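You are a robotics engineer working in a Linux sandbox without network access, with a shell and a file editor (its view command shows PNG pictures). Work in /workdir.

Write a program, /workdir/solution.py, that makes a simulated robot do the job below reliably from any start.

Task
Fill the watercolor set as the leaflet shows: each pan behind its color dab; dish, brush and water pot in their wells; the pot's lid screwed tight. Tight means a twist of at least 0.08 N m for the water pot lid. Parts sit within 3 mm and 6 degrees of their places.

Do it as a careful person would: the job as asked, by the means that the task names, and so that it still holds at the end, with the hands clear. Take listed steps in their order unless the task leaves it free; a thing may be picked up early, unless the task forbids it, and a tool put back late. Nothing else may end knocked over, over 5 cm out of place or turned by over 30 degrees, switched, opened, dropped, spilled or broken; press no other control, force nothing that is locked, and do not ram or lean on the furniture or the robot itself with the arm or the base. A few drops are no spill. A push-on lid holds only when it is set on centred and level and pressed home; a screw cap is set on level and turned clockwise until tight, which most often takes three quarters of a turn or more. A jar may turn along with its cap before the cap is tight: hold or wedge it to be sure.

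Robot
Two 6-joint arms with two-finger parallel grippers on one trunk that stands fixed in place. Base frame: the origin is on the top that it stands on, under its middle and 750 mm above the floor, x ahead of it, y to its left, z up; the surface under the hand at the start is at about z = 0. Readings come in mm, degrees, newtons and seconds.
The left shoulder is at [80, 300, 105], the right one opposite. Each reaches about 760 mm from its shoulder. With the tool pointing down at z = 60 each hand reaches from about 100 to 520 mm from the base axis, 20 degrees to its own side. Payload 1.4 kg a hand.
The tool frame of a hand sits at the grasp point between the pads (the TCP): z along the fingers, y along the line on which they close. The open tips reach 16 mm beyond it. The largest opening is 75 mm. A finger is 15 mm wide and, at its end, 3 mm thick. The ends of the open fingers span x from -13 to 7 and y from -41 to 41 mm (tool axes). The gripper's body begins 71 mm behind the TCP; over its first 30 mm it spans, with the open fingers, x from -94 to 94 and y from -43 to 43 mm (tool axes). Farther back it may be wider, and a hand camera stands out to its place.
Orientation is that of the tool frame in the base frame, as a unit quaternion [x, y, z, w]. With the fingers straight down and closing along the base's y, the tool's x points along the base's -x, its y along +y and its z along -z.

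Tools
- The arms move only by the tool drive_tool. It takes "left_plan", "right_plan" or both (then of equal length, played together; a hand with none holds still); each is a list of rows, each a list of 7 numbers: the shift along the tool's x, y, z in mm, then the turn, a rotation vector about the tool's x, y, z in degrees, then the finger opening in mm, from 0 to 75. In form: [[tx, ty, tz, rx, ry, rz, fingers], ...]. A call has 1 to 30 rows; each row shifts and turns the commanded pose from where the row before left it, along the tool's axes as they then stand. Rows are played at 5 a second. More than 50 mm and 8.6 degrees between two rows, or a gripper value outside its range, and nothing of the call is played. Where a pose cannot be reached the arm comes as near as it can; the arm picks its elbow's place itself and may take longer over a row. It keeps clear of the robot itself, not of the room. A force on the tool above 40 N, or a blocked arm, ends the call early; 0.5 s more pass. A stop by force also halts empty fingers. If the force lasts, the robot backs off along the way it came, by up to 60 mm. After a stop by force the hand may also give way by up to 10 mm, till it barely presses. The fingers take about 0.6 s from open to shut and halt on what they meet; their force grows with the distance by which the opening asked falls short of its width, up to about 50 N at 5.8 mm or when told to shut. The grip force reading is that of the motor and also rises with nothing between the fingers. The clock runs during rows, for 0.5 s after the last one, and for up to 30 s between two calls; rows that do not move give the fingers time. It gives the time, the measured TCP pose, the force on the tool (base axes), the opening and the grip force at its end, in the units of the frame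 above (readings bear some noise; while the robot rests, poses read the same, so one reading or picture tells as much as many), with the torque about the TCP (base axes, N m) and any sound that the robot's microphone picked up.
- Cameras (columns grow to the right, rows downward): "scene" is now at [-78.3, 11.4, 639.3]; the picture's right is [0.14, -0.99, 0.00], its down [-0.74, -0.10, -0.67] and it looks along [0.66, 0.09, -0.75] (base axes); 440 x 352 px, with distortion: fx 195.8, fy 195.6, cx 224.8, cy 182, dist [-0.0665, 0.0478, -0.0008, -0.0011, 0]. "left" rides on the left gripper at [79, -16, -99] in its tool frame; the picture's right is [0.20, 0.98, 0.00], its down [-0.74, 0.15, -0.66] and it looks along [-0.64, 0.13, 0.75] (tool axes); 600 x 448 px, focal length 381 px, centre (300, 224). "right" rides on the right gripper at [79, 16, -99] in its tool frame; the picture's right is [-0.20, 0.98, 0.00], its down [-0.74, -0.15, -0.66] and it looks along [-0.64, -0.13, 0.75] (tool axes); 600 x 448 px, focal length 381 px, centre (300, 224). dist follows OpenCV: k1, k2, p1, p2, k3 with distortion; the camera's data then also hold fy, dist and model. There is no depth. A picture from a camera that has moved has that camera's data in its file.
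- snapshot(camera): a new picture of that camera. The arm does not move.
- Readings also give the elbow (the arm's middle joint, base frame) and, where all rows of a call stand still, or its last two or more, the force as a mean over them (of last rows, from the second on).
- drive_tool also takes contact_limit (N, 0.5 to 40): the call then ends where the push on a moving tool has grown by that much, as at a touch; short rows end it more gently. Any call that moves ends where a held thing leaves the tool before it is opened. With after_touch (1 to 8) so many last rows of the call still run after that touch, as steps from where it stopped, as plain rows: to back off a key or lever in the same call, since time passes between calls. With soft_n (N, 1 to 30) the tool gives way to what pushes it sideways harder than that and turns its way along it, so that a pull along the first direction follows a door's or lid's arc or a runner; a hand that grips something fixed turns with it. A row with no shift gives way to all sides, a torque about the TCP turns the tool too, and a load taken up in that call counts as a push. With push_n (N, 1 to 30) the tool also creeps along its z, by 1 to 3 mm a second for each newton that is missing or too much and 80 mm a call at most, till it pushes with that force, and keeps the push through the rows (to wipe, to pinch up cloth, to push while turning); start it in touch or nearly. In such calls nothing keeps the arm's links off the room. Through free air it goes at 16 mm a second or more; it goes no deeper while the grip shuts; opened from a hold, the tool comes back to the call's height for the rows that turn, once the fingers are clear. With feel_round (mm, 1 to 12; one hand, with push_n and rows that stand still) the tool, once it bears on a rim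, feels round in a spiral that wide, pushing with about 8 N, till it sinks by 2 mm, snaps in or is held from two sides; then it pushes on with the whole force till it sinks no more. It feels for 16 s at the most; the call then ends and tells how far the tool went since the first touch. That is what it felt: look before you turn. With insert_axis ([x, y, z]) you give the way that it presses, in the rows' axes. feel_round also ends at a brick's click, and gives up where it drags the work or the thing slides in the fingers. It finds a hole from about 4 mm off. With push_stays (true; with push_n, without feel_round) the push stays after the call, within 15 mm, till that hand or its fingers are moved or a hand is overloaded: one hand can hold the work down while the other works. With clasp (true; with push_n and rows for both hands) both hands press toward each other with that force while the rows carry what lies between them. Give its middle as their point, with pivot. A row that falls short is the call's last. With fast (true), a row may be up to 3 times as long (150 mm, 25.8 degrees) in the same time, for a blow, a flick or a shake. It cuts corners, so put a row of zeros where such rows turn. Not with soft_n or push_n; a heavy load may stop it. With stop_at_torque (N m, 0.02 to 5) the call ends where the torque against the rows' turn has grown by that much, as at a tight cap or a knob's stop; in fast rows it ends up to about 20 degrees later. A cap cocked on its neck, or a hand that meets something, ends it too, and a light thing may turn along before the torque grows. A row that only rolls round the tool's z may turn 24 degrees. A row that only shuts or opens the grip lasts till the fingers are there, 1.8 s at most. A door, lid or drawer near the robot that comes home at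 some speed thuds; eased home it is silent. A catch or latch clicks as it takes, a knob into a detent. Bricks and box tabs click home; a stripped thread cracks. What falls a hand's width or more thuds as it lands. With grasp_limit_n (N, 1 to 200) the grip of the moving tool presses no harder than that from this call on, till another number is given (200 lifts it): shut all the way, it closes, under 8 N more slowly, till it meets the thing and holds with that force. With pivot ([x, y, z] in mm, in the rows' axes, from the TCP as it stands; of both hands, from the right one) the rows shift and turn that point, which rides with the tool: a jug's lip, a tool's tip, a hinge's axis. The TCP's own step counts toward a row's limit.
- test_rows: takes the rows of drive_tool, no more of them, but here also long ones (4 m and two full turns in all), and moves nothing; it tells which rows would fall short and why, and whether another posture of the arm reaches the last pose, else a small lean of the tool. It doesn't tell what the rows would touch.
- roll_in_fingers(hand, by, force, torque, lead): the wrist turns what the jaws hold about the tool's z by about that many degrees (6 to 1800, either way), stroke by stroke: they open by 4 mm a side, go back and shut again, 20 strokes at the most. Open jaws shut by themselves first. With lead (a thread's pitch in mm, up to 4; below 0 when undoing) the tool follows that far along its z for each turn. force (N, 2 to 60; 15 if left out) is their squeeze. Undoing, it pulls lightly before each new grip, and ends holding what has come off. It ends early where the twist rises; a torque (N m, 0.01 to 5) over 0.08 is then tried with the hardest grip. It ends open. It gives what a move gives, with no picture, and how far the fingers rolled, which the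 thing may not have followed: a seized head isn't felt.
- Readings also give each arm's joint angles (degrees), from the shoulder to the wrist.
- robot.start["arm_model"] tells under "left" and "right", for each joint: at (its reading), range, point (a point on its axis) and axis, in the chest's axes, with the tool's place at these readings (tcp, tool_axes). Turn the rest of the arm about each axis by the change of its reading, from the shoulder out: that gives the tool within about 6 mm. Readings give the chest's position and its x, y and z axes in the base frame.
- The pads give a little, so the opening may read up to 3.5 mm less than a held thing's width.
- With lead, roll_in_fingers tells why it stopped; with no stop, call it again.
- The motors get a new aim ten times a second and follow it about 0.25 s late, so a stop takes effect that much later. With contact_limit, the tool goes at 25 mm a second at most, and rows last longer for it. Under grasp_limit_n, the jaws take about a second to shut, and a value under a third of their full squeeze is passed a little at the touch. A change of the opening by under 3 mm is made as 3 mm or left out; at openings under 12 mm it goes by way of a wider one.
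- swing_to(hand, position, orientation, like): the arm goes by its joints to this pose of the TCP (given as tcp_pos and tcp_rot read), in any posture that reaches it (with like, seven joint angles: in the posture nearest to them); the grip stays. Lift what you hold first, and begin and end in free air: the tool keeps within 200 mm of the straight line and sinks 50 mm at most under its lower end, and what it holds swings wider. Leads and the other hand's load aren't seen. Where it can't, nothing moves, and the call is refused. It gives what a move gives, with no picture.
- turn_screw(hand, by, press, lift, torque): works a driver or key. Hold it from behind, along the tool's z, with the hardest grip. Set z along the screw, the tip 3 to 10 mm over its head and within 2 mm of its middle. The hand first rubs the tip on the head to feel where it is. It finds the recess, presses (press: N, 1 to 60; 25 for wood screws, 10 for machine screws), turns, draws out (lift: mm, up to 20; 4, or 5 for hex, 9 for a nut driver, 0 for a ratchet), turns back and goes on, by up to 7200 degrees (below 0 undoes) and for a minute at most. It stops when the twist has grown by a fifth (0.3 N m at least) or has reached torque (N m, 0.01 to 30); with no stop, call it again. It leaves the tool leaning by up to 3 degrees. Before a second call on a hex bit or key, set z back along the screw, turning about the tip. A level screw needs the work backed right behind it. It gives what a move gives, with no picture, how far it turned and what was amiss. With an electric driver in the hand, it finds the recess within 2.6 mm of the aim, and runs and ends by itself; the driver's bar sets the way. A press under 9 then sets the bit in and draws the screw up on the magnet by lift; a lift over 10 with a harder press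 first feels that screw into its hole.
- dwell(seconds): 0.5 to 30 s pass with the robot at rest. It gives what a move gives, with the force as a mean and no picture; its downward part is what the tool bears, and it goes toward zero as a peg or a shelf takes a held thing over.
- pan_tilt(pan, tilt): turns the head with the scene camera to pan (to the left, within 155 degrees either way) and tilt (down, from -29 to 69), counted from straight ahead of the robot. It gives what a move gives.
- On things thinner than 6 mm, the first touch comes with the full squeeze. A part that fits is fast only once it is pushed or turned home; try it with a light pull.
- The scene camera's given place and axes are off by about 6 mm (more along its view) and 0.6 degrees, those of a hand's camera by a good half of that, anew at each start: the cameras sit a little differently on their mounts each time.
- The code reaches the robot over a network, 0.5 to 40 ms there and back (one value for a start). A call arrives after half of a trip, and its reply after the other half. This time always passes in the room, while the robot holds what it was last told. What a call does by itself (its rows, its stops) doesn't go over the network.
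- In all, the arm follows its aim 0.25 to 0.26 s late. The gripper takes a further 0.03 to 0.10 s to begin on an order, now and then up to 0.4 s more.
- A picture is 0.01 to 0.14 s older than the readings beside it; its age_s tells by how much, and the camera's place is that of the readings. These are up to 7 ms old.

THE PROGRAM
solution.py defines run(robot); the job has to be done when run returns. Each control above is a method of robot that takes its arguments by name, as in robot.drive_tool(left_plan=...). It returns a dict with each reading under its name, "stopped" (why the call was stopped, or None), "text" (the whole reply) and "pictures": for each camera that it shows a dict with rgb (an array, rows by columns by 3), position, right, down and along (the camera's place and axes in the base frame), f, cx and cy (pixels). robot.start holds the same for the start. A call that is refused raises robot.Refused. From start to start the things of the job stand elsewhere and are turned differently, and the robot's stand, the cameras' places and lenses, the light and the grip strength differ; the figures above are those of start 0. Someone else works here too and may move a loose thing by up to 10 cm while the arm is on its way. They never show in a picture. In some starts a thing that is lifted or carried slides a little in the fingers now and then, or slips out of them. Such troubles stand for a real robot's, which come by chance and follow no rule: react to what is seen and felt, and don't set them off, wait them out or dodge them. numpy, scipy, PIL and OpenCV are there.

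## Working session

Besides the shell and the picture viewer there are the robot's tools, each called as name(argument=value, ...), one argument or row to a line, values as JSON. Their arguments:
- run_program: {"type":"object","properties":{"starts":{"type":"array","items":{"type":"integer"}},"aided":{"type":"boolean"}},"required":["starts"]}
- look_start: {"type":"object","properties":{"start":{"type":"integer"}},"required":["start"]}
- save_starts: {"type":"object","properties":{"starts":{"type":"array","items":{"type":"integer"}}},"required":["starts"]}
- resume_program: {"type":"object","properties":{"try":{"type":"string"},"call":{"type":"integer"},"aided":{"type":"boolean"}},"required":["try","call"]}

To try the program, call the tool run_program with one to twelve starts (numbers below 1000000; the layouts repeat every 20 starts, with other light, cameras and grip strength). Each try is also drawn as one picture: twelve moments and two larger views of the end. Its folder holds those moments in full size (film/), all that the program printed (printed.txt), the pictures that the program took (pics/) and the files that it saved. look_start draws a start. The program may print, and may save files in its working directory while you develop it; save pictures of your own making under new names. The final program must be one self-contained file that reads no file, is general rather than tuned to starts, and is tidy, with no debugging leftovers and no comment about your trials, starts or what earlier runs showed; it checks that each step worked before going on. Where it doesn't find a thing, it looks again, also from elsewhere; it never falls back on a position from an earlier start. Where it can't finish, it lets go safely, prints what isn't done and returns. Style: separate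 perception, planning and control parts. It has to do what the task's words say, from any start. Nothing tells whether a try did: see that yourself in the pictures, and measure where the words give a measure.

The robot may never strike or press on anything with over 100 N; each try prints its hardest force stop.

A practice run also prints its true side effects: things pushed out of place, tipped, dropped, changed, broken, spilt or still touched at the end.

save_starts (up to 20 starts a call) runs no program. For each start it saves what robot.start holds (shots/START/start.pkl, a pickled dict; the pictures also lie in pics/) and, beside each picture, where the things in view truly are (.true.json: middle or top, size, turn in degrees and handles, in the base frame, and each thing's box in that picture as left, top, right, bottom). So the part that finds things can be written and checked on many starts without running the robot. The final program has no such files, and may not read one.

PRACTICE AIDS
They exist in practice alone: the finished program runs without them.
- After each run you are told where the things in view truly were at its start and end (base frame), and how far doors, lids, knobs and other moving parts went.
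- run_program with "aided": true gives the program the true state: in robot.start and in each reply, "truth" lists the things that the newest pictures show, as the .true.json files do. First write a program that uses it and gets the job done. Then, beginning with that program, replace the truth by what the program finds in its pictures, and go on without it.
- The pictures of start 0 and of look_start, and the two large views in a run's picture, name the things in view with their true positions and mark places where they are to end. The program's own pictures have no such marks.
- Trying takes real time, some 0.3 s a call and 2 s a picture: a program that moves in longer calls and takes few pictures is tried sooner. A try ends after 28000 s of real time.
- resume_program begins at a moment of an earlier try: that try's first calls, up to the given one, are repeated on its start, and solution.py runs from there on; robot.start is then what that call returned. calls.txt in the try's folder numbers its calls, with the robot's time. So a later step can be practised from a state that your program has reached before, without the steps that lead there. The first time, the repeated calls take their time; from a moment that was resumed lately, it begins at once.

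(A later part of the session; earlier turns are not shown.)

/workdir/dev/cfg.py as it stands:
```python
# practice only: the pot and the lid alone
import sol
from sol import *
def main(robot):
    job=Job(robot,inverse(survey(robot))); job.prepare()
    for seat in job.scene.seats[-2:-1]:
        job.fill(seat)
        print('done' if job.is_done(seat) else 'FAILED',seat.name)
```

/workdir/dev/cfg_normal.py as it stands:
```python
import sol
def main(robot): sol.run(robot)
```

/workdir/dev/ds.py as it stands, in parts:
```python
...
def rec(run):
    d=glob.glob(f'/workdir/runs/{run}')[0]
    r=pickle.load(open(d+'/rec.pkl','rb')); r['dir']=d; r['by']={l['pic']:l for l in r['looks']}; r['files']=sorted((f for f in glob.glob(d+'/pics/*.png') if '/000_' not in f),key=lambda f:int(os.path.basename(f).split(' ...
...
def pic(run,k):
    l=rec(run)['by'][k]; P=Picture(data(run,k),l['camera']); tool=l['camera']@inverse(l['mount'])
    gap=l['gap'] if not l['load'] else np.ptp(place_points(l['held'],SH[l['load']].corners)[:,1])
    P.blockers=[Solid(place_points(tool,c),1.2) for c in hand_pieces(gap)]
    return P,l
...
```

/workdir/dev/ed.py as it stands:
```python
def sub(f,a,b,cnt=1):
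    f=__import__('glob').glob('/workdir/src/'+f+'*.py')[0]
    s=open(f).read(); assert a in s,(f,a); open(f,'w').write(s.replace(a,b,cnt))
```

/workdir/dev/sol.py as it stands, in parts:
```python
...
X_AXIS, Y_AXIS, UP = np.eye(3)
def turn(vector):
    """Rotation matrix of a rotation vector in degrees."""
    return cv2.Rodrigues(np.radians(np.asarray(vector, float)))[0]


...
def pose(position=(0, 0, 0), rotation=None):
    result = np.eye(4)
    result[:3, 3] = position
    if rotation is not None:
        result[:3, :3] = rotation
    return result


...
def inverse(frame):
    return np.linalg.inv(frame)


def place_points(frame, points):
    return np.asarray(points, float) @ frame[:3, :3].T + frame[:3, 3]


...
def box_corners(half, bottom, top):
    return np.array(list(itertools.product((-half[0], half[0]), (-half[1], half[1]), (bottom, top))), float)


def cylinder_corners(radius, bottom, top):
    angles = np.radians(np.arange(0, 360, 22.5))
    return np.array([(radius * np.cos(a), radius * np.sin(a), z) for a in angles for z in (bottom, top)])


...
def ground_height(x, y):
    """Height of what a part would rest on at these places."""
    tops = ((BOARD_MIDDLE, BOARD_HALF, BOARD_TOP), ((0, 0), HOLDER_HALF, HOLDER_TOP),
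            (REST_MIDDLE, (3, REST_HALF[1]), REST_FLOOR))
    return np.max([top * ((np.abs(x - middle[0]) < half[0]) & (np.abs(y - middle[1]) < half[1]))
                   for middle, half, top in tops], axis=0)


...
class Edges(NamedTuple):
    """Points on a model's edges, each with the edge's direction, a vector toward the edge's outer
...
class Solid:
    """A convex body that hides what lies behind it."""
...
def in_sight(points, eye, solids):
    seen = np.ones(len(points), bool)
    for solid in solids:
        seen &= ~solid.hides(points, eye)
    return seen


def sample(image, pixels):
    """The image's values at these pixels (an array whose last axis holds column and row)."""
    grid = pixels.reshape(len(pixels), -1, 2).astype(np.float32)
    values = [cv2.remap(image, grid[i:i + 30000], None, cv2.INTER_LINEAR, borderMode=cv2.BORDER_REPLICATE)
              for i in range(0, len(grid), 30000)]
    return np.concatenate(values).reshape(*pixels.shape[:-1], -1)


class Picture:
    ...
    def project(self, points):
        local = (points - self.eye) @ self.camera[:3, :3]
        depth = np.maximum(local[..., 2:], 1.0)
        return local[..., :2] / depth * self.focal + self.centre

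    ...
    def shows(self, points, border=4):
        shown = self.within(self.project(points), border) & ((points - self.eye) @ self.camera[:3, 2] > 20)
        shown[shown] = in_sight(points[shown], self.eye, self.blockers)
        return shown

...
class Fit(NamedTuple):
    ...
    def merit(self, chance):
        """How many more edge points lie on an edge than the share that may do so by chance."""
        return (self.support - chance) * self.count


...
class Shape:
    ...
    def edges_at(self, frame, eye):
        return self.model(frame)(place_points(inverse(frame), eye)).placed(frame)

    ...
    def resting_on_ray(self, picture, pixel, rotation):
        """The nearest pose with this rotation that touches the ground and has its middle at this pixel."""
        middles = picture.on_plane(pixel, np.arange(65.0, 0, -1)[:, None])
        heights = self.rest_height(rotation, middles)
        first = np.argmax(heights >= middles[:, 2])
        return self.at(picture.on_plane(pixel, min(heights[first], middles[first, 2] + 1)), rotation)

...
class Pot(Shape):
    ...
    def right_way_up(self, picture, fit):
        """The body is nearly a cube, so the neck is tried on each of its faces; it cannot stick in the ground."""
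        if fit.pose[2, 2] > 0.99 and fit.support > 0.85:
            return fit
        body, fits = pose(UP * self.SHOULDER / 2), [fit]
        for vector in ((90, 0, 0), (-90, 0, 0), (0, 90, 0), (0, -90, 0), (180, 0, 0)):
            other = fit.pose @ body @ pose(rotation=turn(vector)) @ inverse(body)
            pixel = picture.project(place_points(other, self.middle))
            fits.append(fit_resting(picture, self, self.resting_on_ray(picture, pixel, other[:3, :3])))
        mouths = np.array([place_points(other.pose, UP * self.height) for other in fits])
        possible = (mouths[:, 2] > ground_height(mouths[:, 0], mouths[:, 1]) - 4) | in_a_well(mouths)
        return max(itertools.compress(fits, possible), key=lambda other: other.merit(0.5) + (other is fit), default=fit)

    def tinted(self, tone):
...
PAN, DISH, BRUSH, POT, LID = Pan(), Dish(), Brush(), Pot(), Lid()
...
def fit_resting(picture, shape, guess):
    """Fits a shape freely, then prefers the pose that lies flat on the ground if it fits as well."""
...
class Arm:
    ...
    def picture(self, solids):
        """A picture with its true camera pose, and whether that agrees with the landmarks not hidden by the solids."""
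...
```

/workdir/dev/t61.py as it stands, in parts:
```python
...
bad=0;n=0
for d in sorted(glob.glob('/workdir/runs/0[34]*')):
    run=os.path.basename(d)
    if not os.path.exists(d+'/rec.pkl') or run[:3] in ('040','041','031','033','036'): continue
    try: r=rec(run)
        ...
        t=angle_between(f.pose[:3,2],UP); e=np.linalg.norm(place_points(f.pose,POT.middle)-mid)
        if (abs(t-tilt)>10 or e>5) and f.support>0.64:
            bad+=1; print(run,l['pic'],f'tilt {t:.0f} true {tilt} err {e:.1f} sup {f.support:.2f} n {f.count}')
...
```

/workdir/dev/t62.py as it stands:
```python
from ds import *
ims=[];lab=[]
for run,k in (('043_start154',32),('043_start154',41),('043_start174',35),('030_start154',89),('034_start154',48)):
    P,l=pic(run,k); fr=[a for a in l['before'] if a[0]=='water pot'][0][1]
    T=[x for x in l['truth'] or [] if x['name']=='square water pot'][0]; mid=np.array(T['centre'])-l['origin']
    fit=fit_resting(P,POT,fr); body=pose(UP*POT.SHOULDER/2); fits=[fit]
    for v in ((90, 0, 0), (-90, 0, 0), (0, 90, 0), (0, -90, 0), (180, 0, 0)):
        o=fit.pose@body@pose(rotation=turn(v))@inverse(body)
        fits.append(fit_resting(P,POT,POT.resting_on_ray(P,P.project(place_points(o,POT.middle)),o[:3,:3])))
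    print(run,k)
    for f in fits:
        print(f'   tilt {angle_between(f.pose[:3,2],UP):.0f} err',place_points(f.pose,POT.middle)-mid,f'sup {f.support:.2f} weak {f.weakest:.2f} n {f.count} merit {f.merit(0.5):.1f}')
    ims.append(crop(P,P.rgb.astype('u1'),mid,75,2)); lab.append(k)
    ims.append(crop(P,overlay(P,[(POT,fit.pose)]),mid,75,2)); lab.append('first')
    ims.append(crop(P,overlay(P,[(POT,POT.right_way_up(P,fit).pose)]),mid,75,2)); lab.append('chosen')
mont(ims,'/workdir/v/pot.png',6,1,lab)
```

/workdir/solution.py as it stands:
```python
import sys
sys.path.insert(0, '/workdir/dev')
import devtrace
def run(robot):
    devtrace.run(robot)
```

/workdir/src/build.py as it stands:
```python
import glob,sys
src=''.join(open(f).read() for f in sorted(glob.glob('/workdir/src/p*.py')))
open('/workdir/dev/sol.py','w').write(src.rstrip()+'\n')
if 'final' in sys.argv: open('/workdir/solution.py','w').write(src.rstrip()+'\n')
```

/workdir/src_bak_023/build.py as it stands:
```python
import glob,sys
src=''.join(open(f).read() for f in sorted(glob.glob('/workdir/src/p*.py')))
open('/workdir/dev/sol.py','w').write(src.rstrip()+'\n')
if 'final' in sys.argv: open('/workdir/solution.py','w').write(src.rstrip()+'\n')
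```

run_program(
  starts=[174,154,114,121],
  aided=true,
)

```text
start 174: the program ran to its end; ended at 264 s after 131 calls; force stops 0; side effects: none; picture: runs/044_start174/film.png
truly, at the start (base frame, mm): large watercolor pan middle [380.0, 490.0, 19.0], turned -68.0 degrees; large watercolor pan middle [300.0, -20.0, 19.0], turned -89.0 degrees; square water pot middle [123.0, -76.0, 18.0], turned -32.0 degrees; large watercolor pan middle [220.0, 360.0, 19.0], turned -99.0 degrees; large watercolor pan middle [380.0, 425.0, 19.0], turned -110.0 degrees; short wash brush middle [409.0, 170.0, 23.0], turned -90.0 degrees; large watercolor pan middle [225.0, -29.0, 19.0], turned 113.0 degrees; large watercolor pan middle [220.0, 490.0, 19.0], turned -83.0 degrees; large watercolor pan middle [380.0, -20.0, 19.0], turned -110.0 degrees; large watercolor pan middle [300.0, 360.0, 19.0], turned -110.0 degrees; small mixing dish middle [229.0, -243.0, 20.0], turned -177.0 degrees; large watercolor pan middle [380.0, 360.0, 19.0], turned -76.0 degrees; water pot lid middle [362.0, -188.0, 18.0], turned 175.0 degrees; watercolor board middle [305.0, 170.0, 12.0], turned -90.0 degrees; wooden pan holder middle [285.0, 170.0, 21.0], turned -90.0 degrees; watercolor set leaflet middle [561.0, 71.0, 133.0], turned -92.0 degrees
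truly, at the end (base frame, mm): large watercolor pan middle [300.0, 490.0, 19.0], turned -77.0 degrees; large watercolor pan middle [300.0, -20.0, 19.0], turned -89.0 degrees; square water pot middle [323.0, 72.0, 39.0], turned -180.0 degrees; short wash brush middle [409.0, 170.0, 23.0], turned -90.0 degrees; large watercolor pan middle [225.0, -29.0, 19.0], turned 113.0 degrees; large watercolor pan middle [220.0, 490.0, 19.0], turned -83.0 degrees; large watercolor pan middle [380.0, -20.0, 19.0], turned -110.0 degrees; small mixing dish middle [229.0, -243.0, 20.0], turned -177.0 degrees; water pot lid middle [362.0, -188.0, 18.0], turned 175.0 degrees; wooden pan holder middle [285.0, 170.0, 21.0], turned -90.0 degrees; watercolor board middle [305.0, 170.0, 12.0], turned -90.0 degrees; watercolor set leaflet middle [561.0, 71.0, 133.0], turned -92.0 degrees
done water pot

start 154: the program ran to its end; ended at 252 s after 125 calls; force stops 0; side effects: none; picture: runs/044_start154/film.png
truly, at the start (base frame, mm): large watercolor pan middle [380.0, 490.0, 19.0], turned -68.0 degrees; large watercolor pan middle [300.0, -20.0, 19.0], turned -89.0 degrees; square water pot middle [123.0, -76.0, 18.0], turned -32.0 degrees; large watercolor pan middle [220.0, 360.0, 19.0], turned -99.0 degrees; large watercolor pan middle [380.0, 425.0, 19.0], turned -110.0 degrees; short wash brush middle [409.0, 170.0, 23.0], turned -90.0 degrees; large watercolor pan middle [225.0, -29.0, 19.0], turned 113.0 degrees; large watercolor pan middle [220.0, 490.0, 19.0], turned -83.0 degrees; large watercolor pan middle [380.0, -20.0, 19.0], turned -110.0 degrees; large watercolor pan middle [300.0, 360.0, 19.0], turned -110.0 degrees; small mixing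 dish middle [229.0, -243.0, 20.0], turned -177.0 degrees; large watercolor pan middle [380.0, 360.0, 19.0], turned -76.0 degrees; water pot lid middle [362.0, -188.0, 18.0], turned 175.0 degrees; watercolor board middle [305.0, 170.0, 12.0], turned -90.0 degrees; wooden pan holder middle [285.0, 170.0, 21.0], turned -90.0 degrees; watercolor set leaflet middle [561.0, 71.0, 133.0], turned -92.0 degrees
truly, at the end (base frame, mm): large watercolor pan middle [300.0, 490.0, 19.0], turned -77.0 degrees; large watercolor pan middle [300.0, -20.0, 19.0], turned -89.0 degrees; square water pot middle [323.0, 72.0, 39.0], turned 180.0 degrees; short wash brush middle [409.0, 170.0, 23.0], turned -90.0 degrees; large watercolor pan middle [225.0, -29.0, 19.0], turned 113.0 degrees; large watercolor pan middle [220.0, 490.0, 19.0], turned -83.0 degrees; large watercolor pan middle [380.0, -20.0, 19.0], turned -110.0 degrees; small mixing dish middle [284.0, -179.0, 20.0], turned -177.0 degrees; water pot lid middle [362.0, -188.0, 18.0], turned 175.0 degrees; wooden pan holder middle [285.0, 170.0, 21.0], turned -90.0 degrees; watercolor board middle [305.0, 170.0, 12.0], turned -90.0 degrees; watercolor set leaflet middle [561.0, 71.0, 133.0], turned -92.0 degrees
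done water pot

start 114: the program ran to its end; ended at 315 s after 157 calls; force stops 0; side effects: none; picture: runs/044_start114/film.png
truly, at the start (base frame, mm): large watercolor pan middle [380.0, 490.0, 19.0], turned -68.0 degrees; large watercolor pan middle [300.0, -20.0, 19.0], turned -89.0 degrees; square water pot middle [123.0, -76.0, 18.0], turned -32.0 degrees; large watercolor pan middle [220.0, 360.0, 19.0], turned -99.0 degrees; large watercolor pan middle [380.0, 425.0, 19.0], turned -110.0 degrees; short wash brush middle [409.0, 170.0, 23.0], turned -90.0 degrees; large watercolor pan middle [225.0, -29.0, 19.0], turned 113.0 degrees; large watercolor pan middle [220.0, 490.0, 19.0], turned -83.0 degrees; large watercolor pan middle [380.0, -20.0, 19.0], turned -110.0 degrees; large watercolor pan middle [300.0, 360.0, 19.0], turned -110.0 degrees; small mixing dish middle [229.0, -243.0, 20.0], turned -177.0 degrees; large watercolor pan middle [380.0, 360.0, 19.0], turned -76.0 degrees; water pot lid middle [362.0, -188.0, 18.0], turned 175.0 degrees; watercolor board middle [305.0, 170.0, 12.0], turned -90.0 degrees; wooden pan holder middle [285.0, 170.0, 21.0], turned -90.0 degrees; watercolor set leaflet middle [561.0, 71.0, 133.0], turned -92.0 degrees
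truly, at the end (base frame, mm): large watercolor pan middle [300.0, 490.0, 19.0], turned -77.0 degrees; large watercolor pan middle [300.0, -20.0, 19.0], turned -89.0 degrees; square water pot middle [323.0, 72.0, 39.0], turned -90.0 degrees; short wash brush middle [409.0, 170.0, 23.0], turned -90.0 degrees; large watercolor pan middle [225.0, -29.0, 19.0], turned 113.0 degrees; large watercolor pan middle [220.0, 425.0, 19.0], turned -94.0 degrees; large watercolor pan middle [220.0, 490.0, 19.0], turned -83.0 degrees; large watercolor pan middle [380.0, -20.0, 19.0], turned -110.0 degrees; small mixing dish middle [229.0, -243.0, 20.0], turned -177.0 degrees; water pot lid middle [362.0, -188.0, 18.0], turned 175.0 degrees; wooden pan holder middle [285.0, 170.0, 21.0], turned -90.0 degrees; watercolor board middle [305.0, 170.0, 12.0], turned -90.0 degrees; watercolor set leaflet middle [561.0, 71.0, 133.0], turned -92.0 degrees
water pot: the water pot cannot be made out from there
water pot: the water pot is not as it was seen before
water pot: the water pot cannot be made out from there
done water pot

start 121: the program ran to its end; ended at 234 s after 109 calls; force stops 0; side effects: none; picture: runs/044_start121/film.png
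truly, at the start (base frame, mm): large watercolor pan middle [380.0, 440.0, 19.0], turned -68.0 degrees; large watercolor pan middle [297.0, -80.0, 19.0], turned -10.0 degrees; square water pot middle [133.0, -145.0, 18.0], turned 126.0 degrees; large watercolor pan middle [220.0, 310.0, 19.0], turned -99.0 degrees; large watercolor pan middle [397.0, 367.0, 19.0], turned 7.0 degrees; short wash brush middle [409.0, 120.0, 23.0], turned -90.0 degrees; large watercolor pan middle [220.0, -70.0, 19.0], turned -95.0 degrees; large watercolor pan middle [220.0, 375.0, 19.0], turned -94.0 degrees; large watercolor pan middle [380.0, -70.0, 19.0], turned -110.0 degrees; large watercolor pan middle [300.0, 310.0, 19.0], turned -110.0 degrees; small mixing dish middle [174.0, -232.0, 20.0], turned -69.0 degrees; large watercolor pan middle [300.0, 375.0, 19.0], turned -102.0 degrees; large watercolor pan middle [380.0, 310.0, 19.0], turned -76.0 degrees; water pot lid middle [338.0, -310.0, 18.0], turned -13.0 degrees; watercolor board middle [305.0, 120.0, 12.0], turned -90.0 degrees; wooden pan holder middle [285.0, 120.0, 21.0], turned -90.0 degrees
truly, at the end (base frame, mm): large watercolor pan middle [380.0, 440.0, 19.0], turned -68.0 degrees; large watercolor pan middle [300.0, 440.0, 19.0], turned -77.0 degrees; large watercolor pan middle [297.0, -80.0, 19.0], turned -10.0 degrees; square water pot middle [323.0, 22.0, 39.0], turned 0.0 degrees; large watercolor pan middle [220.0, 310.0, 19.0], turned -99.0 degrees; large watercolor pan middle [397.0, 367.0, 19.0], turned 7.0 degrees; short wash brush middle [409.0, 120.0, 23.0], turned -90.0 degrees; large watercolor pan middle [220.0, -70.0, 19.0], turned -95.0 degrees; large watercolor pan middle [220.0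, 375.0, 19.0], turned -94.0 degrees; large watercolor pan middle [220.0, 440.0, 19.0], turned -83.0 degrees; large watercolor pan middle [380.0, -70.0, 19.0], turned -110.0 degrees; large watercolor pan middle [300.0, 310.0, 19.0], turned -110.0 degrees; small mixing dish middle [174.0, -232.0, 20.0], turned -69.0 degrees; large watercolor pan middle [300.0, 375.0, 19.0], turned -102.0 degrees; large watercolor pan middle [380.0, 310.0, 19.0], turned -76.0 degrees; wooden pan holder middle [285.0, 120.0, 21.0], turned -90.0 degrees
done water pot
```

```bash
cd /workdir; cp dev/final_042.py solution.py; for s in 114 174; do echo == $s; awk '/PLAN/{f=1} f' runs/044_start$s/log.txt | grep "PLAN\|water pot\|RECOVER\|release\|STOP\|look " | cut -c1-170; done; grep -n "dish" runs/044_start154/log.txt | cut -c1-150
```

```text
== 114
[ 83   164s] PLAN water pot: left w36.0 water pot [-162.4 -245.5   18. ] y-175 t90 ERR[-0.4  0.5 -0. ] dy36.7 tt90 tilt 0->0 rest [  -0.5 -225.5   30. ] cpu 0.3
[ 85   170s] look left pic38 at [-162.  -244.7   70.4] sup 0.99 n 43 corr [ 0.3  0.4  0.1  0.1  0.  -0. ] cpu 2.6 parts 16
[ 85   170s]      upd water pot [-162.6 -246.1   18.3] y-164 t90 ERR[-0.6 -0.1  0.3] dy-41.8 tt90 r171
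[ 91   182s] look left pic39 at [ -16.3 -239.5   62.1] sup 0.97 n 88 corr [-0.8 -0.1  0.   0.1  0.  -0.1] cpu 2.3 parts 15
[ 91   182s]      held water pot [ -16.2 -239.    46.9] y-101 t90 ERR[-0.2 -0.  -0.1] dy30.0 tt90 d [ 0.3  0.4  0.  -0.3 -0.3 -0.3] sup 0.72 n 87
[ 95   189s]    release [ 0.6 -0.   0.2 -0.   0.  -0.2]
[ 99   192s] look left pic40 at [ -14.6 -241.7   82.6] sup 0.97 n 114 corr [-0.4 -0.1  0.   0.1 -0.1 -0.1] cpu 1.4 parts 16
[ 99   192s]      upd water pot [  -7.1 -233.4   31.4] y-153 t87 ERR[6.9 6.6 1.4] dy15.7 tt90 r172
[ 99   192s] PLAN water pot: left w36.0 water pot [  -7.1 -233.4   31.4] y-153 t87 ERR[6.9 6.6 1.4] dy15.7 tt90 tilt 37->40 rest [ -15. -240.   12.] cpu 0.3
[102   201s] look left pic41 at [  14.9 -211.1   71.3] sup 0.98 n 38 corr [-1.3 -0.6  0.   0.1  0.2 -0.1] cpu 0.4 parts 16
[102   201s] RECOVER the water pot cannot be made out from there
[104   204s] look left pic42 at [ -69.4 -200.7   99.4] sup 1.00 n 39 corr [-1.1  0.3 -0.1  0.   0.1 -0.1] cpu 1.0 parts 16
[106   207s] look left pic43 at [   1.6 -199.7  124.7] sup 0.98 n 55 corr [ 0.4  0.6  0.4 -0.  -0.1  0. ] cpu 0.2 parts 16
[106   207s]      upd water pot [ -14.4 -239.9   30. ] y106 t90 ERR[-0.4  0.1 -0. ] dy4.6 tt90 r217
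[106   207s] PLAN water pot: right w36.0 water pot [ -14.4 -239.9   30. ] y106 t90 ERR[-0.4  0.1 -0. ] dy4.6 tt90 tilt 40->40 rest [ -15. -240.   12.] cpu 0.2
[109   218s] look right pic44 at [ -38.6 -260.4   71.2] sup 0.75 n 370 corr [ 1.1  2.1  1.4  0.2 -0.2 -0. ] cpu 0.3 parts 16
[109   218s]      upd water pot [  -7.5 -232.2   30. ] y-157 t90 ERR[6.5 7.8 0. ] dy12.1 tt90 r169
[109   218s] RECOVER the water pot is not as it was seen before
[109   218s] PLAN water pot: left w36.0 water pot [  -7.5 -232.2   30. ] y-157 t90 ERR[6.5 7.8 0. ] dy12.1 tt90 tilt 40->40 rest [ -15. -240.   12.] cpu 0.2
[112   228s] look left pic45 at [  17.3 -209.5   70.9] sup 0.92 n 43 corr [ 1.  -0.4  0.  -0.  -0.  -0. ] cpu 1.1 parts 16
[112   228s] RECOVER the water pot cannot be made out from there
[114   233s] look left pic46 at [ -34.8 -159.8  100. ] sup 0.94 n 185 corr [ 0.2 -0.  -0.5 -0.   0.1  0. ] cpu 0.7 parts 16
[116   236s] look left pic47 at [ -35.2 -241.9  126.3] sup 0.97 n 106 corr [ 0.1 -0.1  0.1 -0.   0.   0. ] cpu 0.4 parts 16
[116   236s]      upd water pot [ -14.5 -240.2   30. ] y178 t91 ERR[-0.5 -0.2 -0. ] dy-12.7 tt90 r215
[116   236s] PLAN water pot: right w36.0 water pot [ -14.5 -240.2   30. ] y178 t91 ERR[-0.5 -0.2 -0. ] dy-12.7 tt90 tilt 41->40 rest [ -15. -240.   12.] cpu 0.3
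[120   248s] look right pic48 at [ -38.7 -264.4   69.7] sup 0.73 n 395 corr [ 1.1  0.9 -0.2 -0.  -0.   0. ] cpu 0.3 parts 16
[120   248s]      upd water pot [ -14.1 -238.5   29.9] y-81 t90 ERR[-0.1  1.5 -0.1] dy-1.9 tt90 r170
[128   263s] look right pic49 at [ -13.2 -249.9   60.5] sup 0.70 n 19 corr [0. 0. 0. 0. 0. 0.] cpu 1.6 parts 15
[128   263s]      held water pot [ -15.6 -241.2   46.3] y-75 t11 ERR[ 3.4  0.8 -0.7] dy0.2 tt11 d [-0.9 -0.   1.4  0.  -0.   0. ] sup 0.89 n 76
[134   270s]    release [ 0.8 -1.4  2.1 -8.8 -2.2  0.2]
[138   273s] look right pic50 at [ -10.1 -266.8   76.9] sup 0.99 n 16 corr [-2.1  0.3  1.1  0.1  0.2  0. ] cpu 1.4 parts 16
[138   273s]      upd water pot [ -16.  -242.3   32.6] y-75 t0 ERR[ 1.   1.7 -0.4] dy-0.1 tt0 r173
[138   273s] PLAN water pot: left w36.0 water pot [ -16.  -242.3   32.6] y-75 t0 ERR[ 1.   1.7 -0.4] dy-0.1 tt0 tilt 0->0 rest None cpu 0.0
[142   286s] look left pic51 at [ -16.3 -243.    86. ] sup 0.99 n 31 corr [ 0.1  0.3 -0.1  0.   0.  -0. ] cpu 2.5 parts 16
[142   286s]      upd water pot [ -17.1 -244.1   32.8] y-75 t0 ERR[-0.1 -0.1 -0.2] dy0.2 tt0 r171
[150   305s] look left pic52 at [ 38.5 -98.7  78.9] sup 0.94 n 171 corr [-0.6 -0.4 -0.2  0.   0.  -0.1] cpu 0.6 parts 15
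[150   305s]      held water pot [ 37.1 -98.6  64.4] y-1 t1 ERR[0.1 0.4 0.4] dy-0.5 tt0 d [1.6 0.1 0.3 0.2 0.4 0. ] sup 0.87 n 81
[153   311s] look left pic53 at [ 39.9 -97.8  53.3] sup 0.93 n 124 corr [ 0.3  0.7  0.6 -0.1  0.   0.1] cpu 0.4 parts 15
[153   311s]      held water pot [ 38.5 -97.6  38.9] y0 t1 ERR[-0.5  0.4 -0.1] dy0.1 tt0 d [-0.1  0.1 -0.1 -0.2 -0.2 -0.1] sup 0.84 n 63
[153   311s]    release [ 0.3  0.3  0.3 -0.4  0.4  0.1]
[157   315s] look left pic54 at [ 40.9 -98.5  90. ] sup 0.93 n 163 corr [-0.  -0.1 -0.3  0.  -0.  -0. ] cpu 0.5 parts 16
[157   315s]      upd water pot [ 38.1 -98.1  38.5] y0 t0 ERR[ 0.1 -0.1 -0.5] dy0.0 tt0 r169
== 174
[ 67   144s] PLAN water pot: right w36.0 water pot [-162.4 -246.    18. ] y-17 t90 ERR[-0.4 -0.  -0. ] dy14.7 tt90 tilt 0->0 rest [ -54.8 -317.8   30. ] cpu 0.3
[ 69   151s] look right pic30 at [-162.8 -245.1   71.3] sup 1.00 n 22 corr [ 0.3  0.   0.2  0.  -0.  -0. ] cpu 4.6 parts 16
[ 69   151s]      upd water pot [-162.5 -245.7   18.3] y139 t90 ERR[-0.5  0.3  0.3] dy-8.7 tt90 r169
[ 75   164s] look right pic31 at [ -65.7 -299.4   61.9] sup 1.00 n 30 corr [ 0.3 -0.4  0.3 -0.1 -0.  -0.1] cpu 1.7 parts 15
[ 75   164s]      held water pot [ -65.2 -300.3   47.1] y-53 t90 ERR[-0.2  0.7  0.1] dy4.7 tt90 d [-0.2  0.   0.  -0.2 -0.  -0.1] sup 0.95 n 91
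[ 77   168s]    release [ 0.5  0.7  0.4  0.  -0.   0.2]
[ 81   171s] look right pic32 at [ -64.2 -297.2   82.8] sup 0.99 n 24 corr [ 0.2 -0.2  0.  -0.1  0.  -0.1] cpu 2.0 parts 16
[ 81   171s]      upd water pot [ -64.9 -299.6   30.1] y-17 t90 ERR[-0.9  0.4  0.1] dy-7.9 tt90 r169
[ 81   171s] PLAN water pot: left w36.0 water pot [ -64.9 -299.6   30.1] y-17 t90 ERR[-0.9  0.4  0.1] dy-7.9 tt90 tilt 40->40 rest [ -15. -240.   12.] cpu 0.3
[ 85   186s] look left pic33 at [ -81.5 -268.4   72.7] sup 0.99 n 49 corr [ 0.3 -0.8  0.9 -0.1 -0.1  0.1] cpu 0.2 parts 16
[ 85   186s]      upd water pot [ -64.3 -300.    29.8] y-26 t90 ERR[-0.3 -0.  -0.2] dy-16.9 tt90 r172
[ 92   199s] look left pic34 at [  -9.2 -233.6   60.5] sup 0.99 n 33 corr [-1.6 -0.7  0.3 -0.1  0.   0. ] cpu 3.4 parts 14
[ 92   199s]      held water pot [ -15.6 -239.7   49.4] y45 t11 ERR[0.4 0.3 0.4] dy-0.3 tt11 d [-0.5  0.2 -0.3  0.  -0.5  0.1] sup 0.85 n 77
[ 97   208s]    release [ 2.5  0.6  5.6  7.1 -5.9  0.7]
[101   211s] look left pic35 at [   7.  -225.6   73. ] sup 0.98 n 37 corr [ 0.3 -0.3 -0.  -0.1 -0.  -0. ] cpu 5.2 parts 15
[105   222s] look left pic36 at [ -33.8 -159.9   97.3] sup 0.97 n 201 corr [ 0.4  0.3 -0.   0.  -0.1  0.1] cpu 3.0 parts 15
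[105   222s]      new water pot [  -8.8 -238.8   32.5] y46 t0 ERR[ 0.2 -0.8 -0.5] dy0.3 tt0 rinf
[105   222s]      GONE water pot [ -15.  -240.    32.5] y45 t0 ERR[-6.  -2.  -0.5] dy-1.0 tt0
[107   226s] look left pic37 at [ -33.6 -160.4   97.3] sup 0.96 n 200 corr [-0.  -0.1  0.1  0.  -0.   0.1] cpu 2.7 parts 15
[107   226s]      upd water pot [  -8.8 -238.7   32.5] y46 t0 ERR[ 0.2 -0.7 -0.5] dy0.3 tt0 r204
[109   231s] look left pic38 at [ -71.4 -200.8   96.3] sup 0.96 n 155 corr [-1.3 -0.7 -0.   0.1  0.  -0.2] cpu 0.6 parts 15
[111   234s] look left pic39 at [ -68.1 -198.3   96.7] sup 0.99 n 87 corr [ 0.7  0.4 -0.3  0.  -0.   0.1] cpu 0.3 parts 16
[113   236s] look left pic40 at [ -36.6 -199.6  122. ] sup 0.99 n 78 corr [-1.2 -0.7  0.1  0.   0.  -0.1] cpu 0.2 parts 16
[113   236s] PLAN water pot: left w36.0 water pot [  -8.9 -238.9   32.5] y46 t0 ERR[ 0.1 -0.9 -0.5] dy0.0 tt0 tilt 0->0 rest None cpu 0.0
[115   241s] look left pic41 at [  -9.4 -238.4   83.2] sup 0.99 n 128 corr [-0.7 -0.3  0.1  0.1 -0.1 -0.1] cpu 0.2 parts 16
[115   241s]      upd water pot [  -9.1 -238.1   32.6] y46 t0 ERR[-0.1 -0.1 -0.4] dy0.3 tt0 r168
[122   252s] look left pic42 at [ 38.5 -97.8  78.1] sup 0.96 n 178 corr [-0.2 -0.4  0.2  0.1 -0.  -0.1] cpu 0.8 parts 15
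[122   252s]      held water pot [ 39.6 -97.6  64.5] y-0 t0 ERR[0.6 0.4 0.5] dy-0.1 tt1 d [ 0.   0.1  0.1  0.  -0.1  0.1] sup 0.90 n 79
[127   260s] look left pic43 at [ 37.2 -97.7  52.4] sup 0.96 n 129 corr [ 0.6  0.6  0.8 -0.1 -0.1  0.1] cpu 0.4 parts 15
[127   260s]      held water pot [ 38.4 -97.7  38.9] y-0 t1 ERR[ 0.4  0.3 -0.1] dy-0.1 tt1 d [-0.1  0.  -0.   0.  -0.2 -0.1] sup 0.90 n 61
[127   260s]    release [ 0.4  0.1  0.4 -0.8 -0.4 -0.2]
[131   264s] look left pic44 at [ 35.4 -97.5  89.2] sup 0.97 n 178 corr [ 0.   0.2 -0.3  0.  -0.1 -0. ] cpu 1.2 parts 16
[131   264s]      upd water pot [ 38.1 -98.1  38.5] y0 t0 ERR[ 0.1 -0.1 -0.5] dy0.0 tt0 r170
108:[ 63   143s]      new dish [  -0.8 -349.3   19.5] y0 t0 ERR[ 0.2 -0.3 -0.5] dy0.0 tt0 rinf
112:[ 65   146s]      upd dish [  -1.  -349.1   19.5] y-1 t0 ERR[-0.  -0.1 -0.5] dy0.0 tt0 r221
```

```bash
cd /workdir/dev; grep -n "def in_sight" -A14 sol.py; grep -n "^class Solid" -A16 sol.py; grep -n "def color_at" -A10 sol.py; grep -n "^def sample" -A10 sol.py; sed -i 's/if (abs(t-tilt)>10 or e>5) and f.support>0.64:/if (abs(t-tilt)>10 or e>5) and f.support>0.6:/; s/if tilt<5 and run\[:3\]!=.043. and/if tilt<5 and run[:3]<"043" and/' t61.py; python3 t61.py
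```

```text
264:def in_sight(points, eye, solids):
265-    seen = np.ones(len(points), bool)
266-    for solid in solids:
267-        seen &= ~solid.hides(points, eye)
268-    return seen
269-
270-
271-def sample(image, pixels):
272-    """The image's values at these pixels (an array whose last axis holds column and row)."""
273-    grid = pixels.reshape(len(pixels), -1, 2).astype(np.float32)
274-    values = [cv2.remap(image, grid[i:i + 30000], None, cv2.INTER_LINEAR, borderMode=cv2.BORDER_REPLICATE)
275-              for i in range(0, len(grid), 30000)]
276-    return np.concatenate(values).reshape(*pixels.shape[:-1], -1)
277-
278-
249:class Solid:
250-    """A convex body that hides what lies behind it."""
251-
252-    def __init__(self, corners, margin):
253-        planes = np.unique(ConvexHull(corners).equations.round(6), axis=0)
254-        self.normals, self.offsets = planes[:, :3], planes[:, 3] - margin
255-
256-    def hides(self, points, eye):
257-        start, rate = self.normals @ eye + self.offsets, (points - eye) @ self.normals.T
258-        crossing = -start / np.where(np.abs(rate) < 1e-9, 1e-9, rate)
259-        enters = np.where(rate < 0, crossing, 0).max(axis=1)
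260-        leaves = np.where(rate >= 0, crossing, 1).min(axis=1)
261-        return enters < leaves
262-
263-
264-def in_sight(points, eye, solids):
265-    seen = np.ones(len(points), bool)
356:    def color_at(self, points):
357-        """Median color over those of the points that the picture shows, or None if they are too few."""
358-        shown = self.shows(points)
359-        if shown.sum() < min(12, 0.5 * len(points)):
360-            return None
361-        return np.median(sample(self.rgb, self.project(points[shown])), axis=0)
362-
363-
364-def edge_strength(slope, change):
365-    """Color slopes (points x places x 3) measured along the expected change, or by size if none is."""
366-    directed = np.einsum("npc,nc->np", slope, change.astype(slope.dtype))
271:def sample(image, pixels):
272-    """The image's values at these pixels (an array whose last axis holds column and row)."""
273-    grid = pixels.reshape(len(pixels), -1, 2).astype(np.float32)
274-    values = [cv2.remap(image, grid[i:i + 30000], None, cv2.INTER_LINEAR, borderMode=cv2.BORDER_REPLICATE)
275-              for i in range(0, len(grid), 30000)]
276-    return np.concatenate(values).reshape(*pixels.shape[:-1], -1)
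277-
278-
279-class Picture:
280-    """A hand camera's picture with the camera's pose and the bodies that block its view."""
281-    LAST_ROW = 385  # the rows below show little but the gripper
030_start154 89 tilt 90 true 90 err 10.9 sup 0.78 n 90
034_start154 48 tilt 90 true 90 err 9.4 sup 0.69 n 77
034_start154 90 tilt 90 true 0 err 5.8 sup 0.61 n 103
038_start151 57 tilt 0 true 0 err 7.8 sup 0.82 n 54
043_start154 32 tilt 94 true 0 err 4.6 sup 0.69 n 112
043_start154 41 tilt 92 true 0 err 7.5 sup 0.68 n 112
044_start114 40 tilt 87 true 90 err 9.7 sup 0.83 n 109
044_start114 44 tilt 90 true 90 err 10.2 sup 0.82 n 102
044_start174 35 tilt 93 true 0 err 5.9 sup 0.69 n 112
172 9
```

```bash
cd /workdir/dev; python3 - <<'E'
from ed import sub
sub('p4', '''        return max(itertools.compress(fits, possible), key=lambda other: other.merit(0.5) + (other is fit), default=fit)
''', '''        return max(itertools.compress(fits, possible), default=fit,
                   key=lambda other: other.merit(0.5) + self._neck_proof(picture, other.pose) + (other is fit))

    def _neck_proof(self, picture, frame):
        """Where the neck would stand out from the body's outline, how many more points are as blue as the body
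        than are not."""
        eye, neck = place_points(inverse(frame), picture.eye), cylinder_corners(10, 34, 39)
        neck = place_points(frame, neck[in_sight(2 * neck - eye, eye, [self.BODY])])
        neck = neck[picture.shows(neck)]
        if not len(neck):
            return 0
        body = place_points(frame, box_corners((10, 10), 8, 23))
        body, neck = (np.log(sample(picture.rgb, picture.project(points)) + 10) @ (-1, 0, 1) for points in (body, neck))
        return np.sign(neck - np.median(body) + 0.1).sum()
''')
E
cd ..; python3 src/build.py; cd dev; python3 t61.py; cat > t63.py <<'E'
# blueness of the pot's body, neck and surroundings in recorded looks
from ds import *
rows=[]
for d in sorted(glob.glob('/workdir/runs/0[34]*')):
    run=os.path.basename(d)
    if not os.path.exists(d+'/rec.pkl') or run[:3] in ('040','041','031','033','036'): continue
    r=rec(run)
    for l in r['looks']:
        T=[x for x in l['truth'] or [] if x['name']=='square water pot']
        B=[a for a in l['after'] if a[0]=='water pot' and a[2]<np.inf]
        if not T or not B or l['origin'] is None: continue
        mid=np.array(T[0]['centre'])-l['origin']; fr=B[0][1]
        if np.linalg.norm(place_points(fr,POT.middle)-mid)>2 or ground_height(*mid[:2])>25: continue
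        if T[0]['tilt']<5 and l['pic']%3: continue
        try: P,l=pic(run,l['pic'])
        except Exception: continue
        pts=POT.edges_at(fr,P.eye).points
        if np.linalg.norm(mid-P.eye)>320 or P.shows(pts).mean()<0.6: continue
        body=pose(UP*POT.SHOULDER/2)
        others=[POT._neck_proof(P,fr@body@pose(rotation=turn(v))@inverse(body)) for v in ((90, 0, 0), (-90, 0, 0), (0, 90, 0), (0, -90, 0), (180, 0, 0))]
        rows.append((POT._neck_proof(P,fr),max(others),min(others)))
        if rows[-1][0]<rows[-1][1]-3 or rows[-1][0]<-2: print(run,l['pic'],T[0]['tilt'],rows[-1])
rows=np.array(rows); print(len(rows),np.percentile(rows,[0,5,25,50,75,95,100],axis=0))
E
python3 t63.py
```

```text
034_start154 90 tilt 90 true 0 err 5.8 sup 0.61 n 103
038_start151 57 tilt 0 true 0 err 7.8 sup 0.82 n 54
043_start154 32 tilt 94 true 0 err 4.6 sup 0.69 n 112
043_start154 41 tilt 92 true 0 err 7.5 sup 0.68 n 112
044_start114 44 tilt 90 true 90 err 10.2 sup 0.82 n 102
044_start114 50 tilt 90 true 0 err 6.3 sup 0.73 n 112
044_start174 35 tilt 93 true 0 err 5.9 sup 0.69 n 112
172 7
030_start154 27 90 (0, np.float64(4.0), np.float64(-9.0))
035_start153 27 0 (0, np.float64(5.0), np.float64(-32.0))
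035_start153 132 0 (0, np.float64(7.0), np.float64(-32.0))
035_start157 108 0 (np.float64(2.0), np.float64(6.0), 0)
037_start153 27 0 (0, np.float64(4.0), np.float64(-32.0))
039_start153 27 0 (0, np.float64(4.0), np.float64(-32.0))
039_start153 45 0 (0, np.float64(5.0), np.float64(-32.0))
039_start159 57 0 (0, np.float64(6.0), np.float64(-5.0))
043_start134 48 0 (0, np.float64(6.0), np.float64(-30.0))
043_start154 26 90 (0, np.float64(6.0), np.float64(-9.0))
130 [[  0.     0.   -32.  ]
 [  0.     0.   -32.  ]
 [  0.     0.   -30.  ]
 [  2.5    0.   -22.5 ]
 [  7.75   3.    -9.25]
 [ 19.     5.    -3.  ]
 [ 32.     7.     0.  ]]
```

```bash
cd /workdir/dev; python3 - <<'E'
from ed import sub
sub('p4', '''        body, fits = pose(UP * self.SHOULDER / 2), [fit]
        for vector in ((90, 0, 0), (-90, 0, 0), (0, 90, 0), (0, -90, 0), (180, 0, 0)):
            other = fit.pose @ body @ pose(rotation=turn(vector)) @ inverse(body)
            pixel = picture.project(place_points(other, self.middle))
            fits.append(fit_resting(picture, self, self.resting_on_ray(picture, pixel, other[:3, :3])))
''', '''        fits = [fit, *self._tumbled(picture, fit)]
        closest = max(fits, key=lambda other: other.support)
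        if closest is not fit:
            fits += self._tumbled(picture, closest)
''')
sub('p4', '''    def _neck_proof(self, picture, frame):
''', '''    def _tumbled(self, picture, fit):
        """Yields the fits that have the neck on the body's other faces."""
        body = pose(UP * self.SHOULDER / 2)
        for vector in ((90, 0, 0), (-90, 0, 0), (0, 90, 0), (0, -90, 0), (180, 0, 0)):
            other = fit.pose @ body @ pose(rotation=turn(vector)) @ inverse(body)
            pixel = picture.project(place_points(other, self.middle))
            yield fit_resting(picture, self, self.resting_on_ray(picture, pixel, other[:3, :3]))

    def _neck_proof(self, picture, frame):
''')
sub('p4', "in_sight(2 * neck - eye, eye, [self.BODY])", "in_sight(2 * neck - eye, eye, [Solid(box_corners(self.half, 0, self.SHOULDER), 2)])")
E
cd ..; python3 src/build.py; cd dev; python3 t61.py; python3 t63.py; sed -i "s/for run,k in .*/for run,k in (('044_start114',44),('044_start114',50),('038_start151',57),('034_start154',90)):/" t62.py; python3 t62.py
```

```text
038_start151 57 tilt 0 true 0 err 7.8 sup 0.82 n 54
172 1
130 [[  0.     0.   -32.  ]
 [  0.     0.   -32.  ]
 [  0.     0.   -29.5 ]
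 [  0.     0.   -16.  ]
 [  4.5    0.   -11.  ]
 [ 10.55   0.    -3.  ]
 [ 32.     0.     0.  ]]
044_start114 44
   tilt 90 err [ 0.42  1.29 -0.43] sup 0.77 weak 0.54 n 113 merit 30.4
   tilt 90 err [ 3.14  0.73 -0.03] sup 0.52 weak 0.08 n 111 merit 1.8
   tilt 91 err [-12.11  -1.73   4.54] sup 0.64 weak 0.32 n 89 merit 12.1
   tilt 4 err [8.4  7.72 4.86] sup 0.51 weak 0.32 n 95 merit 0.7
   tilt 180 err [-6.44 -4.26  2.57] sup 0.67 weak 0.15 n 111 merit 18.6
   tilt 90 err [6.54 7.82 0.01] sup 0.82 weak 0.71 n 102 merit 32.8
044_start114 50
   tilt 0 err [ 0.95  1.68 -0.39] sup 0.74 weak 0.44 n 106 merit 25.9
   tilt 90 err [-1.05  0.7  -6.16] sup 0.73 weak 0.30 n 112 merit 25.5
   tilt 90 err [ 8.66  2.55 -3.07] sup 0.55 weak 0.36 n 90 merit 4.8
   tilt 90 err [ 2.49 -3.15 -3.01] sup 0.67 weak 0.39 n 81 merit 13.4
   tilt 90 err [-0.12  6.54 -3.02] sup 0.66 weak 0.26 n 90 merit 14.2
   tilt 179 err [ 1.18  0.93 -7.7 ] sup 0.86 weak 0.71 n 80 merit 28.7
038_start151 57
   tilt 0 err [ 7.74 -0.91 -0.24] sup 0.82 weak 0.78 n 54 merit 17.3
   tilt 89 err [-22.35   3.86   0.79] sup 0.75 weak 0.47 n 51 merit 12.5
   tilt 92 err [-30.56   2.22   0.4 ] sup 0.49 weak 0.14 n 89 merit -1.2
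   tilt 90 err [-27.58  10.2    0.74] sup 0.78 weak 0.47 n 57 merit 16.2
   tilt 90 err [-27.42   0.8    1.01] sup 0.80 weak 0.46 n 58 merit 17.5
   tilt 177 err [-111.51   20.27   -0.4 ] sup 0.39 weak 0.09 n 99 merit -10.9
034_start154 90
   tilt 0 err [ 0.82  2.54 -0.39] sup 0.51 weak 0.16 n 106 merit 1.0
   tilt 90 err [-2.53 -1.22 -3.04] sup 0.48 weak 0.15 n 112 merit -2.1
   tilt 90 err [ 4.86  0.98 -2.97] sup 0.61 weak 0.17 n 103 merit 11.3
   tilt 90 err [ 2.88 -4.08 -3.06] sup 0.53 weak 0.22 n 81 merit 2.6
   tilt 90 err [ 0.2   6.35 -3.07] sup 0.52 weak 0.23 n 90 merit 1.6
   tilt 180 err [ 1.79 -0.1  -8.59] sup 0.83 weak 0.71 n 80 merit 26.2
```

View /workdir/v/pot.png

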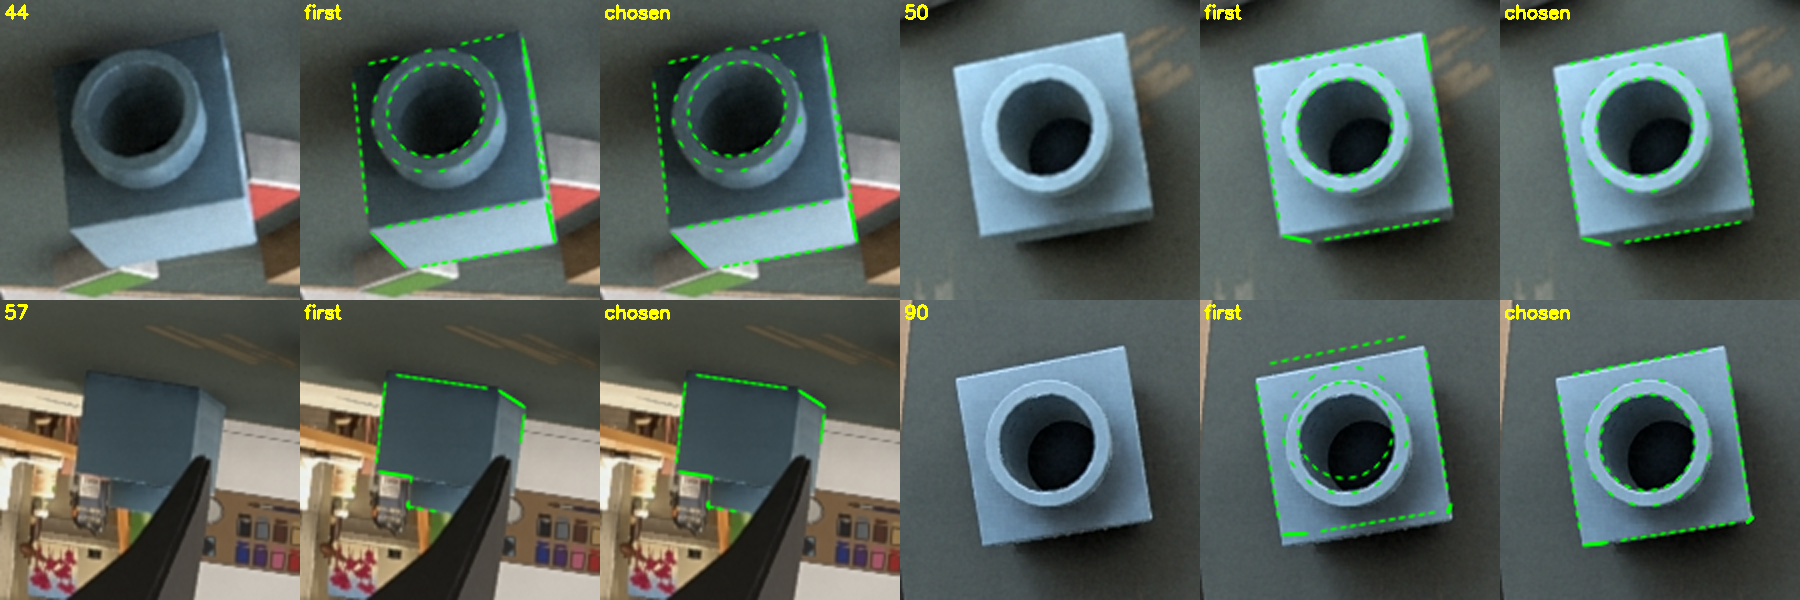

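```bash
cd /workdir/dev; python3 - <<'E'
from ed import sub
sub('p4', "in_sight(2 * neck - eye, eye, [Solid(box_corners(self.half, 0, self.SHOULDER), 2)])", "in_sight(2 * neck - eye, eye, [self.WIDE_BODY])")
sub('p4', """    MOUTH = Edges.join""", """    WIDE_BODY = Solid(box_corners(half, 0, SHOULDER), 2)
    MOUTH = Edges.join""")
E
cd ..; python3 src/build.py final; cp dev/cfg_normal.py dev/cfg.py; awk 'length>120' solution.py; sed -n '/^class Pot/,/^class Brush/p' solution.py; cd dev; python3 t61.py; cp ../solution.py final_045.py
```

```text
class Pot(Shape):
    name, half, height, symmetry, grip_height = "water pot", (18.0, 18.0), 41.0, 4, 21.0
    tint_share = 0.33
    SHOULDER, NECK_RADIUS = 31.0, 12.4
    BODY, NECK = Solid(box_corners(half, 0, SHOULDER), -0.5), Solid(cylinder_corners(NECK_RADIUS, SHOULDER, 41), 0.5)
    WIDE_BODY = Solid(box_corners(half, 0, SHOULDER), 2)
    MOUTH = Edges.join([ring_edges((0, 0), 9.4, 40.2, BRIGHTER, 22), ring_edges((0, 0), 12.4, 40.2, ANY_CHANGE, 16)])

    def __init__(self):
        super().__init__()
        radius = self.NECK_RADIUS
        self.tiers = [(self.half, 0, self.SHOULDER, 0), ((radius, radius), self.SHOULDER, self.height, radius)]
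        self.unusual = turned_around([turn((0, tilt, 0)) for tilt in (25, 65, 90, 115)], 15)

    def bare_edges(self, eye):
        return self.edges(eye, True)

    def edges(self, eye, creases=False):
        body = box_edges(self.half, 0, self.SHOULDER, eye, 3, creases)
        neck = cylinder_edges(self.NECK_RADIUS, self.SHOULDER, self.height, eye, 16)
        neck = self.MOUTH if unit(eye - UP * self.height)[2] > 0.25 else neck.select(neck.points[:, 2] > self.SHOULDER)
        return Edges.join([body.select(in_sight(body.points, eye, [self.NECK])),
                           neck.select(in_sight(neck.points, eye, [self.BODY]))])

    def right_way_up(self, picture, fit):
        """The body is nearly a cube, so the neck is tried on each of its faces; it cannot stick in the ground."""
        if fit.pose[2, 2] > 0.99 and fit.support > 0.85:
            return fit
        fits = [fit, *self._tumbled(picture, fit)]
        closest = max(fits, key=lambda other: other.support)
        if closest is not fit:
            fits += self._tumbled(picture, closest)
        mouths = np.array([place_points(other.pose, UP * self.height) for other in fits])
        possible = (mouths[:, 2] > ground_height(mouths[:, 0], mouths[:, 1]) - 4) | in_a_well(mouths)
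        return max(itertools.compress(fits, possible), default=fit,
                   key=lambda other: other.merit(0.5) + self._neck_proof(picture, other.pose) + (other is fit))

    def _tumbled(self, picture, fit):
        """Yields the fits that have the neck on the body's other faces."""
        body = pose(UP * self.SHOULDER / 2)
        for vector in ((90, 0, 0), (-90, 0, 0), (0, 90, 0), (0, -90, 0), (180, 0, 0)):
            other = fit.pose @ body @ pose(rotation=turn(vector)) @ inverse(body)
            pixel = picture.project(place_points(other, self.middle))
            yield fit_resting(picture, self, self.resting_on_ray(picture, pixel, other[:3, :3]))

    def _neck_proof(self, picture, frame):
        """Where the neck would stand out from the body's outline, how many more points are as blue as the body
        than are not."""
        eye, neck = place_points(inverse(frame), picture.eye), cylinder_corners(10, 34, 39)
        neck = place_points(frame, neck[in_sight(2 * neck - eye, eye, [self.WIDE_BODY])])
        neck = neck[picture.shows(neck)]
        if not len(neck):
            return 0
        body = place_points(frame, box_corners((10, 10), 8, 23))
        body, neck = (np.log(sample(picture.rgb, picture.project(points)) + 10) @ (-1, 0, 1) for points in (body, neck))
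        return np.sign(neck - np.median(body) + 0.1).sum()

    def tinted(self, tone):
        red, green, blue = np.moveaxis(tone, -1, 0)
        return (green - red > 0.02) & (blue - red > 0.12) & (np.abs(blue - green - 0.17) < 0.13)


class Brush(Shape):
038_start151 57 tilt 0 true 0 err 7.8 sup 0.82 n 54
172 1
```

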